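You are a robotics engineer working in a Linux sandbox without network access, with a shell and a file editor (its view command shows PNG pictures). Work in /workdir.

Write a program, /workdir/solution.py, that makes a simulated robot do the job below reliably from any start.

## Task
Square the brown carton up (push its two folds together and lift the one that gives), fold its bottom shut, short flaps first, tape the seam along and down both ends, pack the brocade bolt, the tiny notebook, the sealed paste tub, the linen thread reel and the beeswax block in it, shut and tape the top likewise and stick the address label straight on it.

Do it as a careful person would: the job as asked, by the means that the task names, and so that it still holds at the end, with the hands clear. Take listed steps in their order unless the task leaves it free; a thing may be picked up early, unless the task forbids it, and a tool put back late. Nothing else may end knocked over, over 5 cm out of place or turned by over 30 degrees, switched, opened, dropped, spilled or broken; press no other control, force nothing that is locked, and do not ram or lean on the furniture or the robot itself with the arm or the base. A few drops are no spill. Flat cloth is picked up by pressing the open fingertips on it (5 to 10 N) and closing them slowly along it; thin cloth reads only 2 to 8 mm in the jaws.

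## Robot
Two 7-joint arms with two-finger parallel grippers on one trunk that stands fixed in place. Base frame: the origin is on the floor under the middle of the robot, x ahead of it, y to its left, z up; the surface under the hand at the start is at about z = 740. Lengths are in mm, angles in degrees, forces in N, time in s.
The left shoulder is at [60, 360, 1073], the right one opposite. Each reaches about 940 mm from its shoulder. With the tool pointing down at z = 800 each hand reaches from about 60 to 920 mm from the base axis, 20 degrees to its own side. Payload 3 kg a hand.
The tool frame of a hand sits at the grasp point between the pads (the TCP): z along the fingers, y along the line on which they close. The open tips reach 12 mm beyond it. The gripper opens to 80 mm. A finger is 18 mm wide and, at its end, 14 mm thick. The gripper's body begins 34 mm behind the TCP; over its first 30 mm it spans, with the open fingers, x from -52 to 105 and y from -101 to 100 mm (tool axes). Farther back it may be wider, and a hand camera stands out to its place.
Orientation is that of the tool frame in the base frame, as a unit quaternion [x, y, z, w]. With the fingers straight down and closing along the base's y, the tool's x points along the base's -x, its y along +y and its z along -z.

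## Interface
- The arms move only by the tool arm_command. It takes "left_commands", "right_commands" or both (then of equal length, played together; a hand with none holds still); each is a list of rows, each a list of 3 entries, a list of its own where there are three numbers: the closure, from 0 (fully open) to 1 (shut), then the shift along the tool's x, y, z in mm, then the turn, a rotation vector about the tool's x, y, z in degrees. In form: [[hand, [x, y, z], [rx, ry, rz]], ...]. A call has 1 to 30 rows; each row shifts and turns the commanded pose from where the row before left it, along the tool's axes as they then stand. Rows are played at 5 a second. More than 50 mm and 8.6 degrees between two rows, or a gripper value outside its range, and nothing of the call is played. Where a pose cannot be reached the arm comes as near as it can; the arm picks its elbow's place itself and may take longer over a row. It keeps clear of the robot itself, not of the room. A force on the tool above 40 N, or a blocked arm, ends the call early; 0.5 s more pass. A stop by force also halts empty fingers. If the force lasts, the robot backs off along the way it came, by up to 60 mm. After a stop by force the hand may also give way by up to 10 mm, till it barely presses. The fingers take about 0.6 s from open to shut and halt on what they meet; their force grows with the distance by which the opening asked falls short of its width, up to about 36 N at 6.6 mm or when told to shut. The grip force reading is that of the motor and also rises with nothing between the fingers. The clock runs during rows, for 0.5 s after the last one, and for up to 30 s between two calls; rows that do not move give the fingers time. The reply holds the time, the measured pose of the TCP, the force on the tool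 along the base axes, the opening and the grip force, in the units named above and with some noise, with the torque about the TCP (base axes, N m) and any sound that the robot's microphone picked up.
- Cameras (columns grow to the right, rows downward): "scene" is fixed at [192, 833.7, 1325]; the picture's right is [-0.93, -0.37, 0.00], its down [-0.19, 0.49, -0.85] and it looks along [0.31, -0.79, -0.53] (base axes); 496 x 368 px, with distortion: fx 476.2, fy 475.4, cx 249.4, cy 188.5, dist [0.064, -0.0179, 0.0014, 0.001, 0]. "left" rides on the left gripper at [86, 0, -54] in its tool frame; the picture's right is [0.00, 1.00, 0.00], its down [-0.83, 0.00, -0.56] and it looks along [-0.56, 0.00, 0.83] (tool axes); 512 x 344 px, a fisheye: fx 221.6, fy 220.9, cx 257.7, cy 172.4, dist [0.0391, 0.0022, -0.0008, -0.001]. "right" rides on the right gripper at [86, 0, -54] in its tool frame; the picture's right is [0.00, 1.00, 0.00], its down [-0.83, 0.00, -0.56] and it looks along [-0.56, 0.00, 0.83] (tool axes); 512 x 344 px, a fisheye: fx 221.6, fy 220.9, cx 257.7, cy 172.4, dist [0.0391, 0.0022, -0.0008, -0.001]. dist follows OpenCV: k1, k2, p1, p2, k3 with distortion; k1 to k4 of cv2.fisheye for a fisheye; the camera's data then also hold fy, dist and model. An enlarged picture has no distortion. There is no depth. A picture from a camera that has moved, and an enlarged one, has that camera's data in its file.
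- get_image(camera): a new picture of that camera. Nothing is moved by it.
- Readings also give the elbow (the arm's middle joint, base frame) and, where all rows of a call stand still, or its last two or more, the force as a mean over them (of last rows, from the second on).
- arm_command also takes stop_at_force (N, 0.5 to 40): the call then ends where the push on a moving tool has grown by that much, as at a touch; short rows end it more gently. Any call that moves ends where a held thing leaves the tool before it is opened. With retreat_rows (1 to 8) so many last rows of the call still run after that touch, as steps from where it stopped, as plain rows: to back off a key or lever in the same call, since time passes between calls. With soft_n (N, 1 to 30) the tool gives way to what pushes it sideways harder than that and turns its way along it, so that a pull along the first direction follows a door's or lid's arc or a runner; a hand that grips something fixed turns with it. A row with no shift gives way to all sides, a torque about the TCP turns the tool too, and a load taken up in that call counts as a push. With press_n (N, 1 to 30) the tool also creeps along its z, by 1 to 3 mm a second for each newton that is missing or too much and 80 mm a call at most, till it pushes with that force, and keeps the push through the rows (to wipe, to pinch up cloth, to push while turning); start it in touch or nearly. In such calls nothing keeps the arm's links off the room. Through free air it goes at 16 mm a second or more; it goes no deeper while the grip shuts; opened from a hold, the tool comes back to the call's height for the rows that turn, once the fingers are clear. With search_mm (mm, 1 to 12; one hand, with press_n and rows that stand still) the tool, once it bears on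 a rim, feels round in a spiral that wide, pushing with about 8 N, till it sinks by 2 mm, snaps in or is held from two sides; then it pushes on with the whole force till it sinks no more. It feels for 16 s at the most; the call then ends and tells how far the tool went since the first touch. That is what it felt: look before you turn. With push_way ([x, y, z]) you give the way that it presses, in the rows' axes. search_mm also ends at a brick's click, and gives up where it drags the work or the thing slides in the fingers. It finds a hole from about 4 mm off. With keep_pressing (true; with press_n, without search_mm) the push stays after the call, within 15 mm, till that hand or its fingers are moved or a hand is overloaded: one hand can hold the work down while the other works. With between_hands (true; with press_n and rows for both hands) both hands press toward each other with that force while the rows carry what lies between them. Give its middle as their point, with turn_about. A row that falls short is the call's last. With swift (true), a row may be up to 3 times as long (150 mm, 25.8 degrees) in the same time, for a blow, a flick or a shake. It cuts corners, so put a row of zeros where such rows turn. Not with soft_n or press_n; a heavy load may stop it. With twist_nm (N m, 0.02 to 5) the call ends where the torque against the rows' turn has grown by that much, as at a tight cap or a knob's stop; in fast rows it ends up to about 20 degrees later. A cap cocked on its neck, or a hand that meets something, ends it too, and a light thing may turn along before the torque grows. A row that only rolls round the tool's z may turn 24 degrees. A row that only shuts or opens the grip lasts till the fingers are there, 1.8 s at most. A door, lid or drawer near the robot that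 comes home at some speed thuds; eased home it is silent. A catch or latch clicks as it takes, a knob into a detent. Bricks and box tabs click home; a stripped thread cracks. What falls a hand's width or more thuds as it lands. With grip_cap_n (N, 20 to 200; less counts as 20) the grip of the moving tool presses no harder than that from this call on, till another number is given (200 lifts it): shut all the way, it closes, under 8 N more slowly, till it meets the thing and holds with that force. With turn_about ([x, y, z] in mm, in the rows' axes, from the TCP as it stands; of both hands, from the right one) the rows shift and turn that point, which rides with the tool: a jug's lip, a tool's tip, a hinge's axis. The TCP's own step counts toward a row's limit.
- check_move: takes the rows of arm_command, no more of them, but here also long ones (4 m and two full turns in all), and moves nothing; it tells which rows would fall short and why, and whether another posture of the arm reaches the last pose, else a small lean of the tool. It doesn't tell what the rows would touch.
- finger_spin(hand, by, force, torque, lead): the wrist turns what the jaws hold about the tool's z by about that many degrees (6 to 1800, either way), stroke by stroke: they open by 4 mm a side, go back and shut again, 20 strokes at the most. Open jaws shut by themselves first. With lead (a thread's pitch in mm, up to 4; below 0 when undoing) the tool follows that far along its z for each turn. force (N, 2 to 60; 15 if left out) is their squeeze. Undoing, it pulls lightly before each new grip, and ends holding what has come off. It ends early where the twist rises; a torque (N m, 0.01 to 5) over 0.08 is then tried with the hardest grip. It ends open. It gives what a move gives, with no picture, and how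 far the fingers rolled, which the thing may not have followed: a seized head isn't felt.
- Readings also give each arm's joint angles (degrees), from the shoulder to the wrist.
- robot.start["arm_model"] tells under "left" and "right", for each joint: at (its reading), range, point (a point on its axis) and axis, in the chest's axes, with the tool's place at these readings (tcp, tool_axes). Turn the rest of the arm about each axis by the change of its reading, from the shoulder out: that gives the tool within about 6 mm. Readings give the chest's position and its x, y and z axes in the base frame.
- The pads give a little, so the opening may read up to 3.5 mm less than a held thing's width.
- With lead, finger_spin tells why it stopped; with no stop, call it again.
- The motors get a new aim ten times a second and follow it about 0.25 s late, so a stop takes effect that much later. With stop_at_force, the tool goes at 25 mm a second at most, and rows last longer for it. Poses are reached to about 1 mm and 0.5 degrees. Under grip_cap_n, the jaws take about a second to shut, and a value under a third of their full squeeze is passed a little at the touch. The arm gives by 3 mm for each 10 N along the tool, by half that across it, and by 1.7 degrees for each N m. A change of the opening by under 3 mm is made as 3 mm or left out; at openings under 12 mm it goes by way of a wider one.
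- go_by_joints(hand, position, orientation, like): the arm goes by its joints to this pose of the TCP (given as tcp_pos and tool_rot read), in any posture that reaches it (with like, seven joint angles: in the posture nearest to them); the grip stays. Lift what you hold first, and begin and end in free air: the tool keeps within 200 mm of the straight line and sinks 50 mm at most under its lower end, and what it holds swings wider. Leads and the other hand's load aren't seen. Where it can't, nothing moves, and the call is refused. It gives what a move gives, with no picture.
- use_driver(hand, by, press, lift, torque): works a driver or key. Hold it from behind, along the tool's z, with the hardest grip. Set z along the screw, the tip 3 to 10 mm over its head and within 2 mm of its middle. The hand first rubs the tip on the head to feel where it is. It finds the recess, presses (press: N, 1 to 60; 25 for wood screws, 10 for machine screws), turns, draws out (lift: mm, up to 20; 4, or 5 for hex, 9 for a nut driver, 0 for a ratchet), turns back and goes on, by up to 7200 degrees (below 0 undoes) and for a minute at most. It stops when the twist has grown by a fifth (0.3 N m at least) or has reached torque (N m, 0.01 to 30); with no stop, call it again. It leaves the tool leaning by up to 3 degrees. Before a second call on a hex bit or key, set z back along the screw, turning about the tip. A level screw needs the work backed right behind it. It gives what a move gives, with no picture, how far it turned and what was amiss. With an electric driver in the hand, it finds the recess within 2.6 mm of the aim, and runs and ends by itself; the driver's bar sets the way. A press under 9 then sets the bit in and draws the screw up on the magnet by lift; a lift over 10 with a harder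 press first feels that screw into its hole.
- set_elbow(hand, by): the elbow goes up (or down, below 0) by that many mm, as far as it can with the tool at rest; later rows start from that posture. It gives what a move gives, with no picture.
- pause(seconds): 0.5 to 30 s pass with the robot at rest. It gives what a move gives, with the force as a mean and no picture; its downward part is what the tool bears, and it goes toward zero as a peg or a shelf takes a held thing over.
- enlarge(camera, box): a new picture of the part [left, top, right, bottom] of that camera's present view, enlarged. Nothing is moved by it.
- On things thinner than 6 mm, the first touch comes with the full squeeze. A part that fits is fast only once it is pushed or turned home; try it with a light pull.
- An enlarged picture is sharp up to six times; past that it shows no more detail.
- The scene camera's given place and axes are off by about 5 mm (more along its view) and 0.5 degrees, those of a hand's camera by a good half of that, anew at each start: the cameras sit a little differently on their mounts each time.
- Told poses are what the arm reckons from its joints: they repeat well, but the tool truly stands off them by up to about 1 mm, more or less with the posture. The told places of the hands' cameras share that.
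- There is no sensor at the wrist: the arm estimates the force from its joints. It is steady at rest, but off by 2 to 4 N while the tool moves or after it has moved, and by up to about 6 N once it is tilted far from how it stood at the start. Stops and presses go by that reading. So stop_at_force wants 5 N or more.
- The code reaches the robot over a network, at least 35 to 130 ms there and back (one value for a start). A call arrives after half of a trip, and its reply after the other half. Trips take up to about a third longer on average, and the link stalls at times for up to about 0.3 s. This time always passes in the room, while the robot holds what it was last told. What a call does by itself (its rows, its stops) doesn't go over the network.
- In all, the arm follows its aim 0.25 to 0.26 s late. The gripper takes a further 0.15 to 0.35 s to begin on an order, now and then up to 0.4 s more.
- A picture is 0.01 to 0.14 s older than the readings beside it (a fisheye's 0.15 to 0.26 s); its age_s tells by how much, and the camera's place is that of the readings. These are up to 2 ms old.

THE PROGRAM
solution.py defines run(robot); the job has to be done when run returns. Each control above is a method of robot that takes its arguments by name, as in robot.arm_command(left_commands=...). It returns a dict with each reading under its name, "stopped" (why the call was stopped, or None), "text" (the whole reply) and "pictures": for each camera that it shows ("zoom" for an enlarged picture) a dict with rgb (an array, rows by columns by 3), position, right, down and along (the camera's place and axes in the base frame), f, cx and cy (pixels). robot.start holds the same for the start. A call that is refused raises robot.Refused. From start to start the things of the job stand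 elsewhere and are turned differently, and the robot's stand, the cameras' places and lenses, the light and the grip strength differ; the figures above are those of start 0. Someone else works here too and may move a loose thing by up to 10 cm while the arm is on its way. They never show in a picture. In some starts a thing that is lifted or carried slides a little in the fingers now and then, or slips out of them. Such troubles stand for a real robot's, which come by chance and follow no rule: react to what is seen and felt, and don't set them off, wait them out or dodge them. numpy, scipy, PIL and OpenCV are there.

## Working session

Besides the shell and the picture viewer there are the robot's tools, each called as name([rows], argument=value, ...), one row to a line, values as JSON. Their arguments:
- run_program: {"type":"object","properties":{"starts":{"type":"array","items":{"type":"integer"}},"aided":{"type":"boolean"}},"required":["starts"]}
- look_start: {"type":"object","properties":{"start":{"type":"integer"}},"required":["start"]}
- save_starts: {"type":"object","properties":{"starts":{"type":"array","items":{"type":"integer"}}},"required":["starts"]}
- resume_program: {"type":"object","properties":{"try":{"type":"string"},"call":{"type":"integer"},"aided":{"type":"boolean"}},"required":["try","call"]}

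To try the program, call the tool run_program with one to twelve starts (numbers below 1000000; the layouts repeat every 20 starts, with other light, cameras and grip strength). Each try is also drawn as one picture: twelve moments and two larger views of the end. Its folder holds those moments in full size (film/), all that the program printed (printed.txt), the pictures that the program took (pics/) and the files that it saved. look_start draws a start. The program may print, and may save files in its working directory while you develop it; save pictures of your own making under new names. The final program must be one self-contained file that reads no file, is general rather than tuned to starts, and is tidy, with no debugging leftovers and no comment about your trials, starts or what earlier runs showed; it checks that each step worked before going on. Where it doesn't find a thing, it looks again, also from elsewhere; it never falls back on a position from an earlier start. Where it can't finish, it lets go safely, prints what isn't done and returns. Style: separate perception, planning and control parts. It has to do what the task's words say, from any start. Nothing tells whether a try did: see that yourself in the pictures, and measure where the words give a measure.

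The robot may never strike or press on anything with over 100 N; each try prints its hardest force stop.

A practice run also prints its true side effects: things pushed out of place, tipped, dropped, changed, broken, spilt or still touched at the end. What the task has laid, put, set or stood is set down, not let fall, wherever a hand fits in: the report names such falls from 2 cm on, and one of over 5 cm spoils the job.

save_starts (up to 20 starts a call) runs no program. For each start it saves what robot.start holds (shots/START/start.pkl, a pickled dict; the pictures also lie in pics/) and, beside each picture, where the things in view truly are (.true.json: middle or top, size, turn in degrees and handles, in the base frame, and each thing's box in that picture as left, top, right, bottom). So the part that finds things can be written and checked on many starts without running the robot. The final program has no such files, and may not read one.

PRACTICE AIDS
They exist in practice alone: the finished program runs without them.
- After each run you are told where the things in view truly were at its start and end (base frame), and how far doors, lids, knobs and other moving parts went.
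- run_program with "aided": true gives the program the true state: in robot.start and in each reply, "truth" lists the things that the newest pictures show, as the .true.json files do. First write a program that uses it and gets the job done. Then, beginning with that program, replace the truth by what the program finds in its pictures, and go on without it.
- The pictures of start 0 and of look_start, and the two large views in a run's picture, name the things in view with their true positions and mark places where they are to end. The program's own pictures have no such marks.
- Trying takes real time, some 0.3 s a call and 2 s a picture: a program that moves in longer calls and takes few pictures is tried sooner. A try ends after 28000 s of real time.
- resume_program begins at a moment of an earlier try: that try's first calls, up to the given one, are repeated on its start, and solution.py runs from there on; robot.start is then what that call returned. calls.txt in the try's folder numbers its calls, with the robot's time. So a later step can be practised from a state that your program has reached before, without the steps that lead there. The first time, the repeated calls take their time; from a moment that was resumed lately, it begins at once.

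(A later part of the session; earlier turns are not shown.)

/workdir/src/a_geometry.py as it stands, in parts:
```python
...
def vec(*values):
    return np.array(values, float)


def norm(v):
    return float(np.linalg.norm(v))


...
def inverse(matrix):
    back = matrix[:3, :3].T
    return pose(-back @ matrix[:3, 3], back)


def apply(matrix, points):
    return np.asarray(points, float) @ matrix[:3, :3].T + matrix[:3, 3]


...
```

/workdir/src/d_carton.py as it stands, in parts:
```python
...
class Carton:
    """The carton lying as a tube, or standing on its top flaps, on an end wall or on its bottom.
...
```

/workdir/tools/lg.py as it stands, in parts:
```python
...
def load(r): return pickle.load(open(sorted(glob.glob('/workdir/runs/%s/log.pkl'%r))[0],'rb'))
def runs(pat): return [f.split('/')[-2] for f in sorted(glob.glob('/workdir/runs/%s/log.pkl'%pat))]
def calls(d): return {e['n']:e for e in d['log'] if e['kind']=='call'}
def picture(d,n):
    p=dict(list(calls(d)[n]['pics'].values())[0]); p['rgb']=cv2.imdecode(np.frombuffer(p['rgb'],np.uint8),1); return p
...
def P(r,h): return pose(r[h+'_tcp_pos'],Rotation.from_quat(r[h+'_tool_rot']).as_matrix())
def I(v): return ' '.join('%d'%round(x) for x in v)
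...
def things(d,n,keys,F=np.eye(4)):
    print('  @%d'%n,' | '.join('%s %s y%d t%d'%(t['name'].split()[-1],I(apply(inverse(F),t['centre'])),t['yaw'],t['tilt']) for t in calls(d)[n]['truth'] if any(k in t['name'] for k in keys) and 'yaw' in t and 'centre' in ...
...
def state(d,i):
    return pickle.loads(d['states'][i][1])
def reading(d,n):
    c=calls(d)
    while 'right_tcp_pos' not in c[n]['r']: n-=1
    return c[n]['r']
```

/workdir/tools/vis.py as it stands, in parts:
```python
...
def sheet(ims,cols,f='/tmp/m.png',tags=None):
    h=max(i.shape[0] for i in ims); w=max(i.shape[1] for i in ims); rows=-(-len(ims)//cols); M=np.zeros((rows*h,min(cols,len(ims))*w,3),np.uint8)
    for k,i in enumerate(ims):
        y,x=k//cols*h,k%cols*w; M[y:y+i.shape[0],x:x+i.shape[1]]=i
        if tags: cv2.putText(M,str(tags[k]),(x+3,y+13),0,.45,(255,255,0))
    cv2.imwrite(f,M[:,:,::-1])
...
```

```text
truly, at the start (base frame, mm): brown carton middle [620.0, 74.0, 742.0], turned -71.0 degrees; brocade bolt middle [675.0, 309.0, 758.0], turned 97.0 degrees; brown carton inside top [577.0, 60.0, 818.0], turned -71.0 degrees; tiny notebook middle [622.0, 400.0, 755.0], turned 91.0 degrees; sealed paste tub middle [727.0, 408.0, 765.0], turned 95.0 degrees; linen thread reel middle [831.0, 422.0, 765.0], turned 95.0 degrees; beeswax block middle [814.0, 325.0, 756.0], turned 103.0 degrees; address label middle [630.0, -451.0, 821.0], turned -77.0 degrees; brown carton right bottom flap middle [599.0, -128.0, 744.0], turned to -0.0 degrees (shut 90.0, open 0.0); brown carton back bottom flap middle [584.0, -96.0, 751.0], turned to 0.0 degrees (shut 90.0, open 0.0); red tape gun middle [605.0, -299.0, 775.0], turned 13.0 degrees; brown carton back wall middle [668.0, -67.0, 751.0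], turned to 178.0 degrees (shut 90.0, open 0.0); brown carton back top flap middle [752.0, -39.0, 751.0], turned to 0.0 degrees (shut 90.0, open 0.0); taping board middle [623.0, -372.0, 743.0], turned -77.0 degrees; brown carton front bottom flap middle [536.0, 45.0, 742.0], turned to 0.0 degrees (shut 90.0, open 0.0); label feeder middle [662.0, -443.0, 783.0], turned -77.0 degrees
truly, at the end (base frame, mm): brown carton middle [601.0, 8.0, 792.0], turned -171.0 degrees; linen thread reel middle [579.0, 121.0, 801.0], turned 103.0 degrees; beeswax block middle [599.0, 68.0, 799.0], turned 99.0 degrees; address label middle [630.0, -451.0, 821.0], turned -77.0 degrees; brown carton right top flap middle [513.0, 74.0, 835.0], turned to 96.7 degrees (shut 90.0, open 0.0); brown carton back top flap middle [574.0, 142.0, 877.0], turned to 27.6 degrees (shut 90.0, open 0.0); brown carton front top flap middle [598.0, 27.0, 876.0], turned to 30.1 degrees (shut 90.0, open 0.0); brown carton right wall middle [476.0, 67.0, 792.0], turned to 87.4 degrees (shut 90.0, open 0.0); brown carton back wall middle [572.0, 159.0, 792.0], turned to 92.6 degrees (shut 90.0, open 0.0); brown carton left top flap middle [659.0, 93.0, 839.0], turned to 90.2 degrees (shut 90.0, open 0.0); brown carton back bottom flap middle [577.0, 121.0, 742.0], turned to 90.1 degrees (shut 90.0, open 0.0); brown carton left wall middle [697.0, 100.0, 792.0], turned to 87.4 degrees (shut 90.0, open 0.0); red tape gun middle [612.0, -297.0, 775.0], turned 14.0 degrees
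truly, parts that move: brown carton right bottom flap turns from 90 (shut) to 0 (open) degrees: -0 at the start, -0 to 160.1 on the way, 89.8 at the end; brown carton back bottom flap turns from 90 (shut) to 0 (open) degrees: 0 at the start, 0 to 90.4 on the way, 90.1 at the end; brown carton back wall turns from 90 (shut) to 0 (open) degrees: 178 at the start, 48.4 to 178 on the way, 92.6 at the end; brown carton back top flap turns from 90 (shut) to 0 (open) degrees: 0 at the start, -150.4 to 90.5 on the way, 27.6 at the end; brown carton front bottom flap turns from 90 (shut) to 0 (open) degrees: 0 at the start, -0.2 to 90.4 on the way, 90.1 at the end; brown carton left wall turns from 90 (shut) to 0 (open) degrees: 2 at the start, 2 to 102.1 on the way, 87.4 at the end; brown carton left bottom flap turns from 90 (shut) to 0 (open) degrees: 0 at the start, 0 to 152 on the way, 89.9 at the end; brown carton left top flap turns from 90 (shut) to 0 (open) degrees: 0 at the start, 0 to 152 on the way, 90.2 at the end
  #86 carton off [-1 -1  0  0  0  9  1 13] 0.94
  #92 carton off [-1 -1  0  1  0  9  0 13] 0.69
  #134 carton off [-1  0  1  0  0  9  0 12] 0.83
  #145 carton off [ 0 -1  0  0  0  0  0 13] 0.90
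  #163 brocade bolt off None
  #163 follow brocade bolt None
  #207 linen thread reel off None
Trouble while trying to tape its top: the flaps do not lie as they should under the left hand
   (call 239)
Trouble while trying to tape its top: the flaps do not lie as they should under the left hand
   (call 261)
Trouble while trying to tape its top: the flaps do not lie as they should under the left hand
   (call 283)
FAILED step 15 tape its top
clock 740 real 1172

start 15: the program ran to its end; ended at 468 s after 195 calls; force stops 1, the hardest at 40 N; side effects: none; picture: runs/063_start15/film.png
truly, at the start (base frame, mm): brown carton middle [541.0, 62.0, 742.0], turned -100.0 degrees; brocade bolt middle [517.0, 339.0, 758.0], turned 98.0 degrees; brown carton inside top [497.0, 70.0, 818.0], turned -100.0 degrees; tiny notebook middle [463.0, 429.0, 755.0], turned 92.0 degrees; sealed paste tub middle [568.0, 440.0, 765.0], turned 96.0 degrees; linen thread reel middle [672.0, 455.0, 765.0], turned 96.0 degrees; beeswax block middle [656.0, 358.0, 756.0], turned 104.0 degrees; address label middle [579.0, -456.0, 821.0], turned -99.0 degrees; brown carton back wall middle [514.0, -85.0, 751.0], turned to 178.0 degrees (shut 90.0, open 0.0); goods board middle [578.0, 390.0, 743.0], turned 96.0 degrees; brown carton back top flap middle [602.0, -101.0, 751.0], turned to 0.0 degrees (shut 90.0, open 0.0); brown carton back bottom flap middle [427.0, -69.0, 751.0], turned to 0.0 degrees (shut 90.0, open 0.0); brown carton left wall middle [547.0, 97.0, 748.0], turned to 2.0 degrees (shut 90.0, open 0.0); brown carton front top flap middle [628.0, 46.0, 742.0], turned to 0.0 degrees (shut 90.0, open 0.0); brown carton right bottom flap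 middle [424.0, -104.0, 744.0], turned to -0.0 degrees (shut 90.0, open 0.0); brown carton front bottom flap middle [454.0, 78.0, 742.0], turned to 0.0 degrees (shut 90.0, open 0.0)
truly, at the end (base frame, mm): brown carton middle [514.0, -80.0, 792.0], turned -177.0 degrees; brocade bolt middle [503.0, 25.0, 759.0], turned 102.0 degrees; brown carton inside top [510.0, -3.0, 748.0], turned -177.0 degrees; tiny notebook middle [469.0, 218.0, 749.0], turned 86.0 degrees; sealed paste tub middle [568.0, 440.0, 765.0], turned 96.0 degrees; linen thread reel middle [671.0, 455.0, 765.0], turned 96.0 degrees; beeswax block middle [656.0, 358.0, 756.0], turned 104.0 degrees; address label middle [579.0, -456.0, 821.0], turned -99.0 degrees; brown carton back top flap middle [498.0, 111.0, 844.0], turned to -88.9 degrees (shut 90.0, open 0.0); brown carton right top flap middle [395.0, -10.0, 877.0], turned to 0.1 degrees (shut 90.0, open 0.0); brown carton back wall middle [500.0, 73.0, 792.0], turned to 92.5 degrees (shut 90.0, open 0.0); brown carton left top flap middle [619.0, 3.0, 877.0], turned to -0.0 degrees (shut 90.0, open 0.0); brown carton right wall middle [395.0, -9.0, 792.0], turned to 87.5 degrees (shut 90.0, open 0.0); brown carton back bottom flap middle [502.0, 35.0, 742.0], turned to 90.3 degrees (shut 90.0, open 0.0); brown carton left wall middle [619.0, 3.0, 792.0], turned to 87.5 degrees (shut 90.0, open 0.0); goods board middle [578.0, 390.0, 743.0], turned 96.0 degrees
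truly, parts that move: brown carton back wall turns from 90 (shut) to 0 (open) degrees: 178 at the start, 48.1 to 178 on the way, 92.5 at the end; brown carton back top flap turns from 90 (shut) to 0 (open) degrees: 0 at the start, -151.4 to 0.9 on the way, -88.9 at the end; brown carton back bottom flap turns from 90 (shut) to 0 (open) degrees: 0 at the start, 0 to 90.5 on the way, 90.3 at the end; brown carton left wall turns from 90 (shut) to 0 (open) degrees: 2 at the start, 2 to 131.9 on the way, 87.5 at the end; brown carton front top flap turns from 90 (shut) to 0 (open) degrees: 0 at the start, -151.3 to 2.5 on the way, -88.8 at the end; brown carton right bottom flap turns from 90 (shut) to 0 (open) degrees: -0 at the start, -0.1 to 161.8 on the way, 90 at the end; brown carton front bottom flap turns from 90 (shut) to 0 (open) degrees: 0 at the start, -0.2 to 90.4 on the way, 90.3 at the end; brown carton left bottom flap turns from 90 (shut) to 0 (open) degrees: 0 at the start, 0 to 152.2 on the way, 90.1 at the end
Trouble while trying to square the carton up: stopped in row 10 (left hand): the force on the tool passed its limit at 40 N (the readings are from after the stop); the commanded pose is now the measured one
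   (call 34)
  #82 carton off [ 0  1  0  0  0  9  1 14] 0.93
  #88 carton off [-1 -1 -1  1  0  9  0 13] 0.65
  #131 carton off [ 0  0  1 -1  0  9 -1 13] 0.89
  #142 carton off [ 0  0  0  0  0  0  1 13] 0.90
Trouble while trying to pack the tiny notebook: stopped in row 14 (left hand): the held thing left the tool; the commanded pose is now the measured one
   (call 174)
Trouble while trying to pack the tiny notebook: stopped in row 13 (left hand): the held thing left the tool; the commanded pose is now the measured one
   (call 184)
  #189 tiny notebook off [1 5 6 0]
  #191 tiny notebook off None
Trouble while trying to pack the tiny notebook: the fingers met something on their way down
   (call 192)
FAILED step 10 pack the tiny notebook
clock 468 real 775

start 17: the program ran to its end; ended at 736 s after 284 calls; force stops 0; side effects: none; picture: runs/063_start17/film.png
truly, at the start (base frame, mm): brown carton middle [500.0, 23.0, 742.0], turned -74.0 degrees; brocade bolt middle [589.0, 264.0, 758.0], turned 92.0 degrees; brown carton inside top [457.0, 11.0, 818.0], turned -74.0 degrees; tiny notebook middle [544.0, 359.0, 755.0], turned 86.0 degrees; sealed paste tub middle [649.0, 359.0, 765.0], turned 90.0 degrees; linen thread reel middle [754.0, 364.0, 765.0], turned 90.0 degrees; beeswax block middle [729.0, 269.0, 756.0], turned 98.0 degrees; address label middle [575.0, -508.0, 821.0], turned -78.0 degrees; brown carton right wall middle [551.0, -155.0, 744.0], turned to 2.0 degrees (shut 90.0, open 0.0); red tape gun middle [554.0, -355.0, 775.0], turned 12.0 degrees; brown carton back top flap middle [627.0, -96.0, 751.0], turned to 0.0 degrees (shut 90.0, open 0.0); brown carton back wall middle [541.0, -121.0, 751.0], turned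 to 178.0 degrees (shut 90.0, open 0.0); brown carton right bottom flap middle [470.0, -178.0, 744.0], turned to -0.0 degrees (shut 90.0, open 0.0); brown carton back bottom flap middle [456.0, -145.0, 751.0], turned to 0.0 degrees (shut 90.0, open 0.0); taping board middle [571.0, -429.0, 743.0], turned -78.0 degrees; carton leaflet middle [915.0, -75.0, 873.0], turned -94.0 degrees
truly, at the end (base frame, mm): brown carton middle [590.0, -74.0, 792.0], turned -172.0 degrees; linen thread reel middle [572.0, 43.0, 801.0], turned 103.0 degrees; beeswax block middle [589.0, -14.0, 799.0], turned 97.0 degrees; address label middle [575.0, -508.0, 821.0], turned -78.0 degrees; brown carton right top flap middle [503.0, -6.0, 838.0], turned to 92.2 degrees (shut 90.0, open 0.0); brown carton back top flap middle [566.0, 60.0, 877.0], turned to 27.5 degrees (shut 90.0, open 0.0); brown carton front top flap middle [588.0, -54.0, 876.0], turned to 30.3 degrees (shut 90.0, open 0.0); brown carton right wall middle [466.0, -13.0, 792.0], turned to 87.4 degrees (shut 90.0, open 0.0); brown carton back wall middle [563.0, 78.0, 792.0], turned to 92.6 degrees (shut 90.0, open 0.0); brown carton left top flap middle [650.0, 10.0, 836.0], turned to 94.6 degrees (shut 90.0, open 0.0); brown carton back bottom flap middle [568.0, 40.0, 742.0], turned to 90.1 degrees (shut 90.0, open 0.0); brown carton front bottom flap middle [585.0, -36.0, 742.0], turned to 90.1 degrees (shut 90.0, open 0.0); brown carton left wall middle [688.0, 17.0, 792.0], turned to 87.4 degrees (shut 90.0, open 0.0); red tape gun middle [555.0, -355.0, 775.0], turned 12.0 degrees
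truly, parts that move: brown carton right wall turns from 90 (shut) to 0 (open) degrees: 2 at the start, 2 to 131.2 on the way, 87.4 at the end; brown carton back top flap turns from 90 (shut) to 0 (open) degrees: 0 at the start, -150.9 to 90.4 on the way, 27.5 at the end; brown carton back wall turns from 90 (shut) to 0 (open) degrees: 178 at the start, 48.8 to 178 on the way, 92.6 at the end; brown carton right bottom flap turns from 90 (shut) to 0 (open) degrees: -0 at the start, -0 to 162.8 on the way, 89.9 at the end; brown carton back bottom flap turns from 90 (shut) to 0 (open) degrees: 0 at the start, 0 to 90.6 on the way, 90.1 at the end; brown carton left wall turns from 90 (shut) to 0 (open) degrees: 2 at the start, 2 to 102.5 on the way, 87.4 at the end; brown carton front bottom flap turns from 90 (shut) to 0 (open) degrees: 0 at the start, 0 to 90.5 on the way, 90.1 at the end; brown carton left bottom flap turns from 90 (shut) to 0 (open) degrees: 0 at the start, 0 to 150.1 on the way, 89.9 at the end
  #53 carton off [ 0 -5  0  1  0  0  0  0] 0.80
  #70 carton off [-2 -3  0 -2  1  0 -1  2] 0.91
  #95 handle [ 0.   0.8  1.5  0.  -2.3 -0.2]
  #134 carton off [-1 -3  0  1 -3  9 -1 10] 0.85
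  #154 carton off [-2 -3  1 -1  1  1 -1 -1] 0.79
  #161 carton off [ 0 -3  0  0  3  1  1 -2] 0.82
  #228 carton off [-1 -2  1 -1 55  1  1 -1] 0.66
Trouble while trying to tape its top: the flaps do not lie as they should under the left hand
   (call 236)
  #242 carton off [-1 -4  0  0  1  1  1 -1] 0.82
Trouble while trying to tape its top: the flaps do not lie as they should under the left hand
   (call 258)
  #264 carton off [ 0 -4  0  0  2  1  1  0] 0.87
Trouble while trying to tape its top: the flaps do not lie as they should under the left hand
   (call 280)
FAILED step 15 tape its top
clock 735 real 1185

start 18: the program ran to its end; ended at 763 s after 283 calls; force stops 0; side effects: none; picture: runs/063_start18/film.png
truly, at the start (base frame, mm): brown carton middle [538.0, 145.0, 742.0], turned -101.0 degrees; brocade bolt middle [566.0, 444.0, 758.0], turned 69.0 degrees; brown carton inside top [494.0, 154.0, 818.0], turned -101.0 degrees; tiny notebook middle [561.0, 549.0, 755.0], turned 63.0 degrees; sealed paste tub middle [658.0, 509.0, 765.0], turned 67.0 degrees; linen thread reel middle [757.0, 473.0, 765.0], turned 67.0 degrees; beeswax block middle [697.0, 395.0, 756.0], turned 75.0 degrees; address label middle [548.0, -410.0, 821.0], turned -90.0 degrees; brown carton back wall middle [509.0, -2.0, 751.0], turned to 178.0 degrees (shut 90.0, open 0.0); brown carton back top flap middle [596.0, -19.0, 751.0], turned to 0.0 degrees (shut 90.0, open 0.0); brown carton back bottom flap middle [422.0, 15.0, 751.0], turned to 0.0 degrees (shut 90.0, open 0.0); goods board middle [643.0, 461.0, 743.0], turned 67.0 degrees; brown carton left bottom flap middle [461.0, 196.0, 748.0], turned to 0.0 degrees (shut 90.0, open 0.0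); brown carton front top flap middle [625.0, 128.0, 742.0], turned to 0.0 degrees (shut 90.0, open 0.0); brown carton left wall middle [545.0, 179.0, 748.0], turned to 2.0 degrees (shut 90.0, open 0.0); brown carton left top flap middle [628.0, 163.0, 748.0], turned to 0.0 degrees (shut 90.0, open 0.0)
truly, at the end (base frame, mm): brown carton middle [564.0, 15.0, 792.0], turned -171.0 degrees; linen thread reel middle [547.0, 133.0, 801.0], turned 75.0 degrees; address label middle [548.0, -410.0, 821.0], turned -90.0 degrees; brown carton right top flap middle [480.0, 79.0, 837.0], turned to 92.8 degrees (shut 90.0, open 0.0); brown carton back top flap middle [543.0, 149.0, 877.0], turned to 27.9 degrees (shut 90.0, open 0.0); brown carton front top flap middle [561.0, 34.0, 876.0], turned to 30.1 degrees (shut 90.0, open 0.0); brown carton right wall middle [442.0, 73.0, 792.0], turned to 90.0 degrees (shut 90.0, open 0.0); brown carton back wall middle [541.0, 167.0, 792.0], turned to 90.0 degrees (shut 90.0, open 0.0); brown carton left top flap middle [625.0, 102.0, 839.0], turned to 89.7 degrees (shut 90.0, open 0.0); brown carton back bottom flap middle [547.0, 129.0, 742.0], turned to 90.2 degrees (shut 90.0, open 0.0); brown carton left wall middle [663.0, 108.0, 792.0], turned to 90.0 degrees (shut 90.0, open 0.0); red tape gun middle [569.0, -257.0, 775.0], turned -1.0 degrees
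truly, parts that move: brown carton back wall turns from 90 (shut) to 0 (open) degrees: 178 at the start, 49 to 178 on the way, 90 at the end; brown carton back top flap turns from 90 (shut) to 0 (open) degrees: 0 at the start, -150.3 to 90.5 on the way, 27.9 at the end; brown carton back bottom flap turns from 90 (shut) to 0 (open) degrees: 0 at the start, 0 to 90.9 on the way, 90.2 at the end; brown carton left bottom flap turns from 90 (shut) to 0 (open) degrees: 0 at the start, 0 to 154.2 on the way, 89.9 at the end; brown carton front top flap turns from 90 (shut) to 0 (open) degrees: 0 at the start, -151.3 to 90.5 on the way, 30.1 at the end; brown carton left wall turns from 90 (shut) to 0 (open) degrees: 2 at the start, 2 to 98.2 on the way, 90 at the end; brown carton left top flap turns from 90 (shut) to 0 (open) degrees: 0 at the start, 0 to 151.4 on the way, 89.7 at the end; brown carton front bottom flap turns from 90 (shut) to 0 (open) degrees: 0 at the start, 0 to 90.9 on the way, 90.3 at the end
  #17 brocade bolt off [2 7 0 0]
  #64 carton off [ -1   0   0   0 -24  11   1  10] 0.74
Trouble while trying to tape its bottom: the flaps do not lie as they should under the left hand
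   (call 71)
  #163 brocade bolt off None
  #203 linen thread reel off None
Trouble while trying to tape its top: the flaps do not lie as they should under the left hand
   (call 235)
Trouble while trying to tape its top: the flaps do not lie as they should under the left hand
   (call 257)
Trouble while trying to tape its top: the flaps do not lie as they should under the left hand
   (call 279)
FAILED step 15 tape its top
clock 763 real 1213

start 19: the program ran to its end; ended at 727 s after 280 calls; force stops 1, the hardest at 42 N; side effects: none; picture: runs/063_start19/film.png
truly, at the start (base frame, mm): brown carton middle [502.0, 87.0, 742.0], turned -100.0 degrees; brocade bolt middle [621.0, 436.0, 758.0], turned -103.0 degrees; brown carton inside top [458.0, 95.0, 818.0], turned -100.0 degrees; tiny notebook middle [639.0, 332.0, 755.0], turned -109.0 degrees; sealed paste tub middle [538.0, 360.0, 765.0], turned -105.0 degrees; linen thread reel middle [436.0, 383.0, 765.0], turned -105.0 degrees; beeswax block middle [485.0, 468.0, 756.0], turned -97.0 degrees; address label middle [500.0, -435.0, 821.0], turned -93.0 degrees; brown carton back top flap middle [563.0, -76.0, 751.0], turned to 0.0 degrees (shut 90.0, open 0.0); brown carton back wall middle [475.0, -61.0, 751.0], turned to 178.0 degrees (shut 90.0, open 0.0); brown carton front top flap middle [589.0, 71.0, 742.0], turned to 0.0 degrees (shut 90.0, open 0.0); brown carton left top flap middle [592.0, 106.0, 748.0], turned to 0.0 degrees (shut 90.0, open 0.0); brown carton left wall middle [508.0, 121.0, 748.0], turned to 2.0 degrees (shut 90.0, open 0.0); brown carton back bottom flap middle [388.0, -45.0, 751.0], turned to 0.0 degrees (shut 90.0, open 0.0); brown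 carton front bottom flap middle [414.0, 102.0, 742.0], turned to 0.0 degrees (shut 90.0, open 0.0); brown carton left bottom flap middle [424.0, 136.0, 748.0], turned to 0.0 degrees (shut 90.0, open 0.0)
truly, at the end (base frame, mm): brown carton middle [545.0, 34.0, 792.0], turned -169.0 degrees; linen thread reel middle [517.0, 151.0, 801.0], turned -94.0 degrees; beeswax block middle [543.0, 95.0, 799.0], turned -79.0 degrees; address label middle [500.0, -435.0, 821.0], turned -93.0 degrees; brown carton right top flap middle [455.0, 96.0, 837.0], turned to 93.7 degrees (shut 90.0, open 0.0); brown carton back top flap middle [513.0, 165.0, 876.0], turned to 29.6 degrees (shut 90.0, open 0.0); brown carton front top flap middle [542.0, 53.0, 876.0], turned to 30.6 degrees (shut 90.0, open 0.0); brown carton right wall middle [418.0, 88.0, 792.0], turned to 87.4 degrees (shut 90.0, open 0.0); brown carton back wall middle [510.0, 184.0, 792.0], turned to 92.6 degrees (shut 90.0, open 0.0); brown carton left top flap middle [600.0, 122.0, 836.0], turned to 94.2 degrees (shut 90.0, open 0.0); brown carton back bottom flap middle [517.0, 146.0, 742.0], turned to 90.1 degrees (shut 90.0, open 0.0); brown carton left wall middle [637.0, 131.0, 792.0], turned to 87.4 degrees (shut 90.0, open 0.0); red tape gun middle [520.0, -284.0, 775.0], turned -4.0 degrees
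truly, parts that move: brown carton back top flap turns from 90 (shut) to 0 (open) degrees: 0 at the start, -150.7 to 90.4 on the way, 29.6 at the end; brown carton back wall turns from 90 (shut) to 0 (open) degrees: 178 at the start, 49.6 to 178 on the way, 92.6 at the end; brown carton front top flap turns from 90 (shut) to 0 (open) degrees: 0 at the start, -150.8 to 90.4 on the way, 30.6 at the end; brown carton left top flap turns from 90 (shut) to 0 (open) degrees: 0 at the start, 0 to 158.4 on the way, 94.2 at the end; brown carton left wall turns from 90 (shut) to 0 (open) degrees: 2 at the start, 2 to 99 on the way, 87.4 at the end; brown carton back bottom flap turns from 90 (shut) to 0 (open) degrees: 0 at the start, 0 to 90.4 on the way, 90.1 at the end; brown carton front bottom flap turns from 90 (shut) to 0 (open) degrees: 0 at the start, 0 to 90.4 on the way, 90.2 at the end; brown carton left bottom flap turns from 90 (shut) to 0 (open) degrees: 0 at the start, 0 to 152.4 on the way, 89.8 at the end
  #73 carton off [ 0 -1  0  1  1 10  1 13] 0.94
  #79 carton off [ 0  0  0  0  0 11  0 13] 0.88
  #122 carton off [ 0  0  0  0 -1 11  0 13] 0.90
  #133 carton off [ 0 -1  0  0  0  0  1 13] 0.86
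Trouble while trying to fold its top shut: stopped in row 13 (left hand): the force on the tool passed its limit at 42 N (the readings are from after the stop); the commanded pose is now the measured one
   (call 211)
Trouble while trying to tape its top: the flaps do not lie as they should under the left hand
   (call 232)
Trouble while trying to tape its top: the flaps do not lie as they should under the left hand
   (call 254)
Trouble while trying to tape its top: the flaps do not lie as they should under the left hand
   (call 276)
FAILED step 15 tape its top
clock 727 real 1188
```

```bash
cd /workdir
python3 tools/lg.py 063_start2 203 216; python3 tools/lg.py 062_start13 214 224; echo; python3 tools/lg.py 063_start5 146 162 l; python3 tools/lg.py 063_start15 168 193 l
```

```text
#203 t522 |L 491 128 859 e(0 1 6;0) F(-3 3 18) o79.9 |R 489 65 860 e(0 0 6;0) F(-1 -3 14) o79.7 
#204 t527 |L 491 128 859 F(-3 3 17) o79.9 |R 489 65 860 F(-3 -3 15) o79.7 
#205 t529 |L 494 237 908 e(0 0 1;0) F(-2 -2 1) o79.9 |R 485 -43 908 e(0 1 1;0) F(2 0 2) o79.7 
#206 t533 |L 592 242 1139 e(0 0 1;0) F(-1 0 0) o79.9 |R 388 -50 1139 e(0 0 1;0) F(0 -1 1) o79.7 
    STEP 15 tape its top
#209 t543 |L 421 264 998 e(-1 0 0;0) F(0 -1 1) o47.0 |R 494 -25 905 e(0 -1 0;0) F(2 0 2) o0.0 
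#210 t547 |R 577 64 862 e(-1 1 3;0) F(-3 0 10) o0.0 
#211 t549 |L 418 180 908 e(-1 1 0;0) F(-1 1 1) o47.0 
#212 t552 |L 415 102 870 e(-1 0 0;0) F(-1 0 1) o47.0 
#213 t554 |L 416 100 848 e(0 0 0;0) F(-2 -1 1) o47.0 
#214 t556 |R 578 -26 990 e(0 1 0;0) F(1 2 1) o0.0 
#215 t560 |R 552 -70 1138 e(1 1 0;0) F(0 1 1) o0.0 
    withdraw
    STEP 15 tape its top
#216 t540 |L 363 243 997 e(1 0 -1;0) F(1 0 0) o46.7 |R 531 -40 905 e(0 0 0;0) F(1 0 1) o0.0 
#217 t543 |R 530 50 862 e(1 0 3;0) F(1 -2 7) o0.0 
#218 t545 |L 364 158 908 e(0 0 0;0) F(-1 -2 -1) o46.7 
#219 t548 |L 366 81 870 e(0 0 0;0) F(0 0 2) o47.0 
#220 t550 |L 366 78 857 e(0 0 8;0) F(-5 6 23) o47.0 
#221 t552 |R 529 -39 990 e(-1 0 0;0) F(0 -1 -1) o0.0 
#222 t558 |R 544 -309 1045 e(-1 0 0;0) F(1 0 -1) o43.5 
#223 t560 |R 545 -309 1013 e(0 0 0;0) F(0 -1 1) o43.5 

#146 t359 |L 540 213 978 e(-1 0 0;0) F(0 0 -3) o0.0 
#147 t362 |L 635 234 1139 e(0 0 0;0) F(-1 1 -4) o0.0 
    STEP 9 pack the brocade bolt
#150 t370 |L 709 484 806 e(0 -1 0;0) F(0 1 0) o72.3 
#152 t372 |L 715 486 771 e(1 0 0;0) F(-1 1 -1) o72.3 
#153 t375 |L 715 486 771 e(1 0 0;0) F(-1 1 -1) o45.5 
#154 t381 |L 579 68 1010 e(-1 0 0;0) F(-2 2 -3) o45.5 
#155 t383 |L 579 68 962 e(-1 0 -1;0) F(0 2 0) o45.5 
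#157 t386 |L 579 69 838 e(0 0 0;0) F(0 1 0) o45.5 
#158 t387 |L 579 69 812 e(0 1 0;0) F(-1 2 -2) o45.5 
#159 t388 |L 579 69 812 e(0 1 0;0) F(-1 2 -1) o52.5 
#160 t391 |L 579 68 1010 e(0 0 0;0) F(0 0 -2) o52.5 
    STEP 10 pack the tiny notebook
#161 t396 |L 829 420 804 e(-1 1 2;0) F(0 2 -1) o79.6 
#168 t415 |L 544 28 813 e(-1 0 0;0) F(-1 -1 2) o52.6 
#169 t417 |L 544 28 1010 e(-1 0 0;0) F(0 0 1) o52.6 
    STEP 10 pack the tiny notebook
#170 t422 |L 462 430 803 e(-1 0 1;0) F(-2 0 1) o79.6 
#172 t425 |L 462 430 767 e(-1 0 0;0) F(0 0 1) o79.6 
#173 t427 |L 461 430 768 e(-1 0 0;0) F(0 0 0) o53.5 
#174 t430 |L 481 248 1010 e(-23 218 48;2) F(0 0 1) o23.8 heard: thud
    withdraw
#176 t432 
#177 t433 |L 481 248 1060 e(0 0 0;0) F(-1 0 0) o0.0 
#178 t436 |L 559 390 1010 e(0 1 0;0) F(-1 -1 0) o0.0 
#180 t442 |L 475 315 802 e(1 0 0;0) F(-1 0 1) o79.9 
#182 t444 |L 473 315 768 e(0 0 1;0) F(0 -1 2) o79.9 
#183 t446 |L 473 315 767 e(0 0 0;0) F(-1 -1 1) o53.5 
#184 t450 |L 485 209 1010 e(-20 179 48;1) F(-1 0 1) o35.6 heard: thud
    withdraw
#186 t451 
#187 t453 |L 484 209 1060 e(0 0 0;0) F(0 0 1) o0.0 
#188 t455 |L 559 390 1010 e(0 0 0;0) F(-1 0 2) o0.0 
    tiny notebook off [1 5 6 0]
#190 t462 |L 470 222 803 e(0 -1 1;0) F(0 1 3) o79.9 
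    tiny notebook off None
#192 t463 |L 471 222 799 e(2 2 38;1) F(0 0 1) o79.9 
    withdraw
```

```bash
cd /workdir; python3 tools/lg.py 063_start5 162 170 l; python3 tools/lg.py 056_start1 158 166 l; python3 - <<'E'
exec(open('/workdir/tools/lg.py').read())
for r in runs('0[56]*'):
    d=load(r)
    for e in d['log']:
        if e['kind']=='call' and any('left the tool' in h for h in e['heard']+[str(e['r'].get('stopped'))]): print(r,e['n'],e['r']['stopped'][:30],e['rows'])
d=load('063_start15')
for n in (171,179,189,191): things(d,n,['notebook'])
d5=load('063_start5'); things(d5,162,['notebook']); 
for n in (176,188,199): things(d5,n,['notebook','bolt','wax','tub','reel'])
sheet([picture(d,n)['rgb'] for n in (171,181,191)],3)
E
ls runs/063_start15; grep -n -i "slip\|slid" runs/063_start15/*.txt runs/063_start5/*.txt | head
```

```text
#163 t398 |L 830 419 767 e(0 0 0;0) F(-2 0 -1) o79.6 
#164 t400 |L 830 420 767 e(0 0 0;0) F(-2 0 -1) o53.6 
#165 t405 |L 542 74 1011 e(2 2 49;0) F(0 2 -1) o33.8 heard: thud
#166 t407 |L 541 74 1011 e(0 0 0;0) F(0 1 -1) o60.8 
#167 t408 |L 541 74 1011 e(0 0 0;0) F(0 1 -1) o60.8 
    STEP 11 pack the sealed paste tub
#168 t413 |L 730 394 817 e(0 0 0;0) F(-1 1 -1) o73.8 
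#170 t415 |L 731 394 782 e(0 0 0;0) F(0 0 1) o73.8 
#158 t403 |L 540 19 1010 e(0 1 0;0) F(0 0 -1) o60.5 
    STEP 11 pack the sealed paste tub
#160 t409 |L 734 412 816 e(0 1 -1;0) F(0 1 -1) o74.5 
    sealed paste tub off None
#162 t414 |L 666 409 1009 e(-1 1 -1;0) F(-1 2 0) o74.5 
    sealed paste tub off None
#164 t419 |L 747 472 815 e(-1 1 -2;0) F(0 1 0) o74.5 
    sealed paste tub off None
#166 t422 |L 746 472 780 e(-2 1 -2;0) F(0 0 0) o74.5 
053_start14 79 stopped in row 15 (right hand) {'right_commands': 25}
053_start3 151 stopped in row 4 (left hand):  {'left_commands': 26}
063_start15 174 stopped in row 14 (left hand): {'left_commands': 24}
063_start15 184 stopped in row 13 (left hand): {'left_commands': 24}
063_start5 165 stopped in row 22 (left hand): {'left_commands': 27}
  @171 notebook 463 429 755 y92 t0
  @179 notebook 474 314 755 y91 t0
  @189 notebook 469 218 749 y86 t0
  @191 notebook 469 218 749 y86 t0
  @162 notebook 832 419 755 y-80 t0
  @176 bolt 535 71 759 y87 t0 | notebook 543 80 780 y-93 t0 | tub 536 132 763 y-80 t0 | reel 630 364 765 y-76 t0 | block 631 463 756 y-68 t0
  @188 bolt 535 71 759 y87 t0 | notebook 543 80 780 y-93 t0 | tub 536 132 763 y-80 t0 | reel 630 364 765 y-76 t0 | block 542 72 799 y-93 t0
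  @199 bolt 535 71 759 y87 t0 | notebook 543 80 780 y-93 t0 | tub 536 132 763 y-80 t0 | reel 535 133 801 y-80 t0 | block 542 72 799 y-93 t0
calls.txt
film
film.png
log.pkl
pics
printed.txt
solution.py
runs/063_start5/printed.txt:4:The tiny notebook slipped out of the fingers into the carton.
```

View /tmp/m.png

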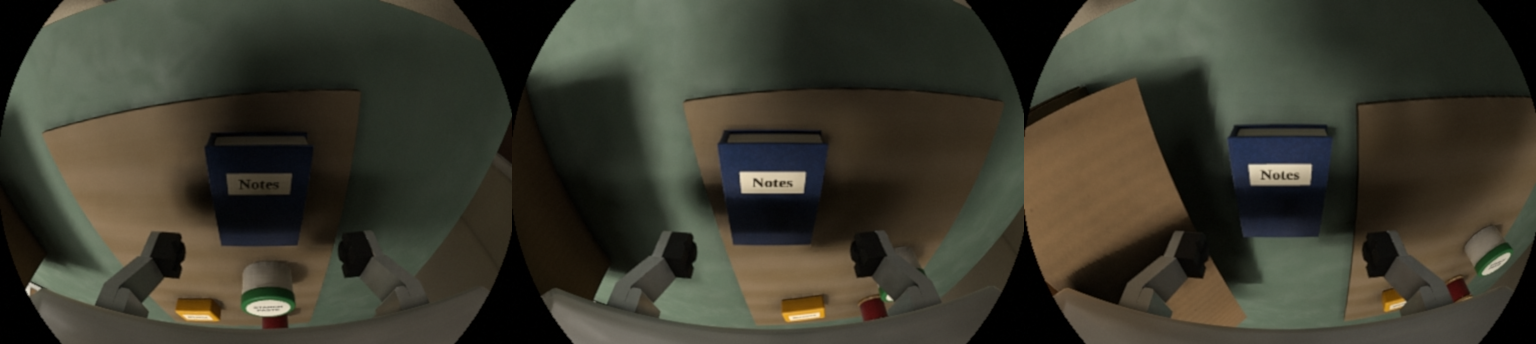

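```bash
cd /workdir; python3 - <<'E'
exec(open('/workdir/tools/lg.py').read())
for r in runs('05[36]*')+runs('06[23]*'):
    d=load(r); C=calls(d); o=''
    for n,e in C.items():
        if e['opts'].get('grip_cap_n'):
            ts=[t for t in C[n-2]['truth'] if 'centre' in t and 'tilt' in t and any(k in t['name'] for k in('bolt','notebook','tub','reel','wax'))]
            if not ts: continue
            t=min(ts,key=lambda t:norm(vec(*t['centre'])-e['r']['left_tcp_pos'])); nx=C[n+1]['r']
            if 'notebook' in t['name'] or 'bolt' in t['name']: o+=' %s d%.1f f%.0f o%.1f>%.1f%s'%(t['name'].split()[-1][:4],t['centre'][2]+(9 if 'note' in t['name'] else 12)-e['r']['left_tcp_pos'][2]+12,e['r']['left_grasp_force'],e['r']['left_opening'],nx['left_opening'],'!' if nx['stopped'] else '')
    fin=[t for n,e in C.items() for t in e['truth'] if 'bolt' in t['name'] and 'yaw' in t]
    if o:
        g=Carton(**state(d,9)['job']['guesses'][0][2]); print(r,'max%.0f'%max(e['r'].get('right_grasp_force',0) for e in C.values()),o,I(apply(inverse(g.site),fin[-1]['centre'])))
E
```

```text
053_start0 max37  bolt d11.8 f17 o45.8>45.8 note d9.9 f18 o53.5>53.5 3 -24 19
053_start3 max29  bolt d12.3 f16 o45.8>45.8 note d9.8 f16 o53.6>53.2 -8 -12 19
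053_start8 max28  bolt d11.3 f16 o45.6>45.6 note d9.2 f17 o53.4>53.4 -1 -16 19
056_start1 max33  bolt d12.8 f19 o45.7>45.7 note d11.3 f19 o53.6>53.6 5 -19 19
056_start12 max34  bolt d11.7 f20 o45.4>45.4 note d9.4 f19 o53.4>53.4 -13 -21 19
056_start14 max24  bolt d10.6 f18 o45.8>45.8 note d8.2 f18 o53.4>53.4 3 -23 19
056_start7 max38  bolt d11.7 f18 o46.0>45.6 note d9.5 f18 o53.6>53.6 4 -16 19
062_start13 max23  bolt d11.3 f22 o45.4>45.4 note d8.5 f22 o53.4>53.4 3 -12 19
062_start16 max22  bolt d10.7 f21 o45.6>45.6 note d8.4 f21 o53.4>53.4 16 -15 19
062_start4 max26  bolt d11.3 f19 o45.6>45.6 note d8.3 f20 o53.5>53.4 -2 -16 19
063_start10 max24  bolt d10.5 f19 o45.6>45.6 note d10.1 f19 o53.4>53.4 0 -17 19
063_start15 max34  bolt d11.5 f20 o45.5>45.5 note d8.5 f20 o53.5>23.8! note d8.9 f20 o53.5>35.6! 7 -21 19
063_start16 max22  bolt d11.4 f21 o45.6>45.6 note d9.0 f21 o53.4>53.4 79 -4 19
063_start17 max39  bolt d11.0 f19 o45.6>45.6 note d9.6 f19 o53.5>53.5 0 -17 19
063_start18 max22  bolt d10.7 f21 o46.1>46.1 note d9.3 f21 o53.4>53.4 79 -11 19
063_start19 max36  bolt d10.6 f17 o45.5>45.5 note d8.8 f17 o53.5>53.5 1 -16 19
063_start2 max45  bolt d10.8 f17 o45.6>45.6 note d9.3 f17 o53.5>53.5 76 -3 19
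063_start5 max42  bolt d10.7 f20 o45.5>45.5 note d8.8 f20 o53.6>33.8! 6 -14 19
063_start6 max31  bolt d10.7 f18 o45.8>45.8 note d8.4 f18 o53.5>53.5 0 -11 19
```

```bash
cd /workdir; cat > tools/slides.py <<'E'
exec(open('/workdir/tools/lg.py').read())
for r in [x for p in sys.argv[1:] for x in runs(p)]:
    d=load(r); C=calls(d); o=''
    for n,e in C.items():
        if e['opts'].get('grip_cap_n'):
            ts=[t for t in C[n-2]['truth'] if 'centre' in t and 'tilt' in t and any(k in t['name'] for k in('bolt','notebook','tub','reel','wax'))]
            if not ts: continue
            t=min(ts,key=lambda t:norm(vec(*t['centre'])-e['r']['left_tcp_pos'])); a=apply(inverse(P(e['r'],'left')),t['centre'])
            k=next((k for k in range(n+1,n+5) if k in C and C[k]['name']=='get_image'),None)
            u=[u for u in C[k]['truth'] if u['name']==t['name']] if k else []
            if C[n+1]['r']['stopped']: o+=' %s LOST'%t['name'].split()[-1][:4]
            elif u: b=apply(inverse(P(reading(d,k),'left')),u[0]['centre']); o+=' %s(%s)'%(t['name'].split()[-1][:4],I(b-a))
    if o: print(r,o)
E
python3 tools/slides.py '05[36]*' '06[23]*'
```

```text
053_start3  tub LOST
056_start1  bolt(0 0 0) note(0 -1 0) tub(-1 -2 0) bloc(0 1 3) reel(0 -2 0)
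056_start12  bolt(-1 1 -1) note(0 -1 0) tub(0 1 0) bloc(-1 0 0) reel(0 -1 0)
056_start14  bolt(-1 1 0) note(0 1 0) tub(1 0 0) bloc(0 0 0) reel(-1 0 0)
056_start7  bolt(0 1 0) note(-1 1 0) tub(0 0 0) bloc(0 1 0) reel(0 -1 0)
062_start13  bolt(0 1 0) note(-1 0 0) tub(0 -1 0) bloc(-1 -2 0) reel(-1 2 0)
062_start16  bolt(1 0 0) note(-1 -1 0) tub(0 0 1) bloc(0 -1 0) reel(0 0 0)
062_start4  bolt(-1 0 3) note(0 1 0) tub(0 0 0) bloc(0 0 0) reel(0 0 -1)
063_start10  bolt(0 0 0) note(-1 0 0) tub(0 0 0) bloc(0 1 -1) reel(0 0 0)
063_start15  bolt(0 1 0) note LOST note LOST
063_start16  bolt(0 -1 0) note(0 -1 0) tub(0 -1 0) bloc(0 -1 0) reel(0 -1 0)
063_start17  bolt(0 0 0) note(-1 1 0) tub(0 0 0) bloc(0 -1 1) reel(1 1 1)
063_start18  bolt(0 2 0) note(0 -1 0) tub(0 -1 0) bloc(0 -1 1) reel(-1 0 0)
063_start19  bolt(-1 0 0) note(-1 1 0) tub(0 0 0) bloc(1 0 2) reel(1 -1 0)
063_start2  bolt(1 0 0) note(-1 0 0) tub(0 0 0) bloc(0 0 5) reel(-1 1 0)
063_start5  bolt(0 1 0) note LOST tub(0 1 -1) bloc(0 0 0) reel(1 0 -1)
063_start6  bolt(0 0 -1) note(0 -1 0) tub(-1 1 -1) bloc(0 1 0) reel(0 1 0)
```

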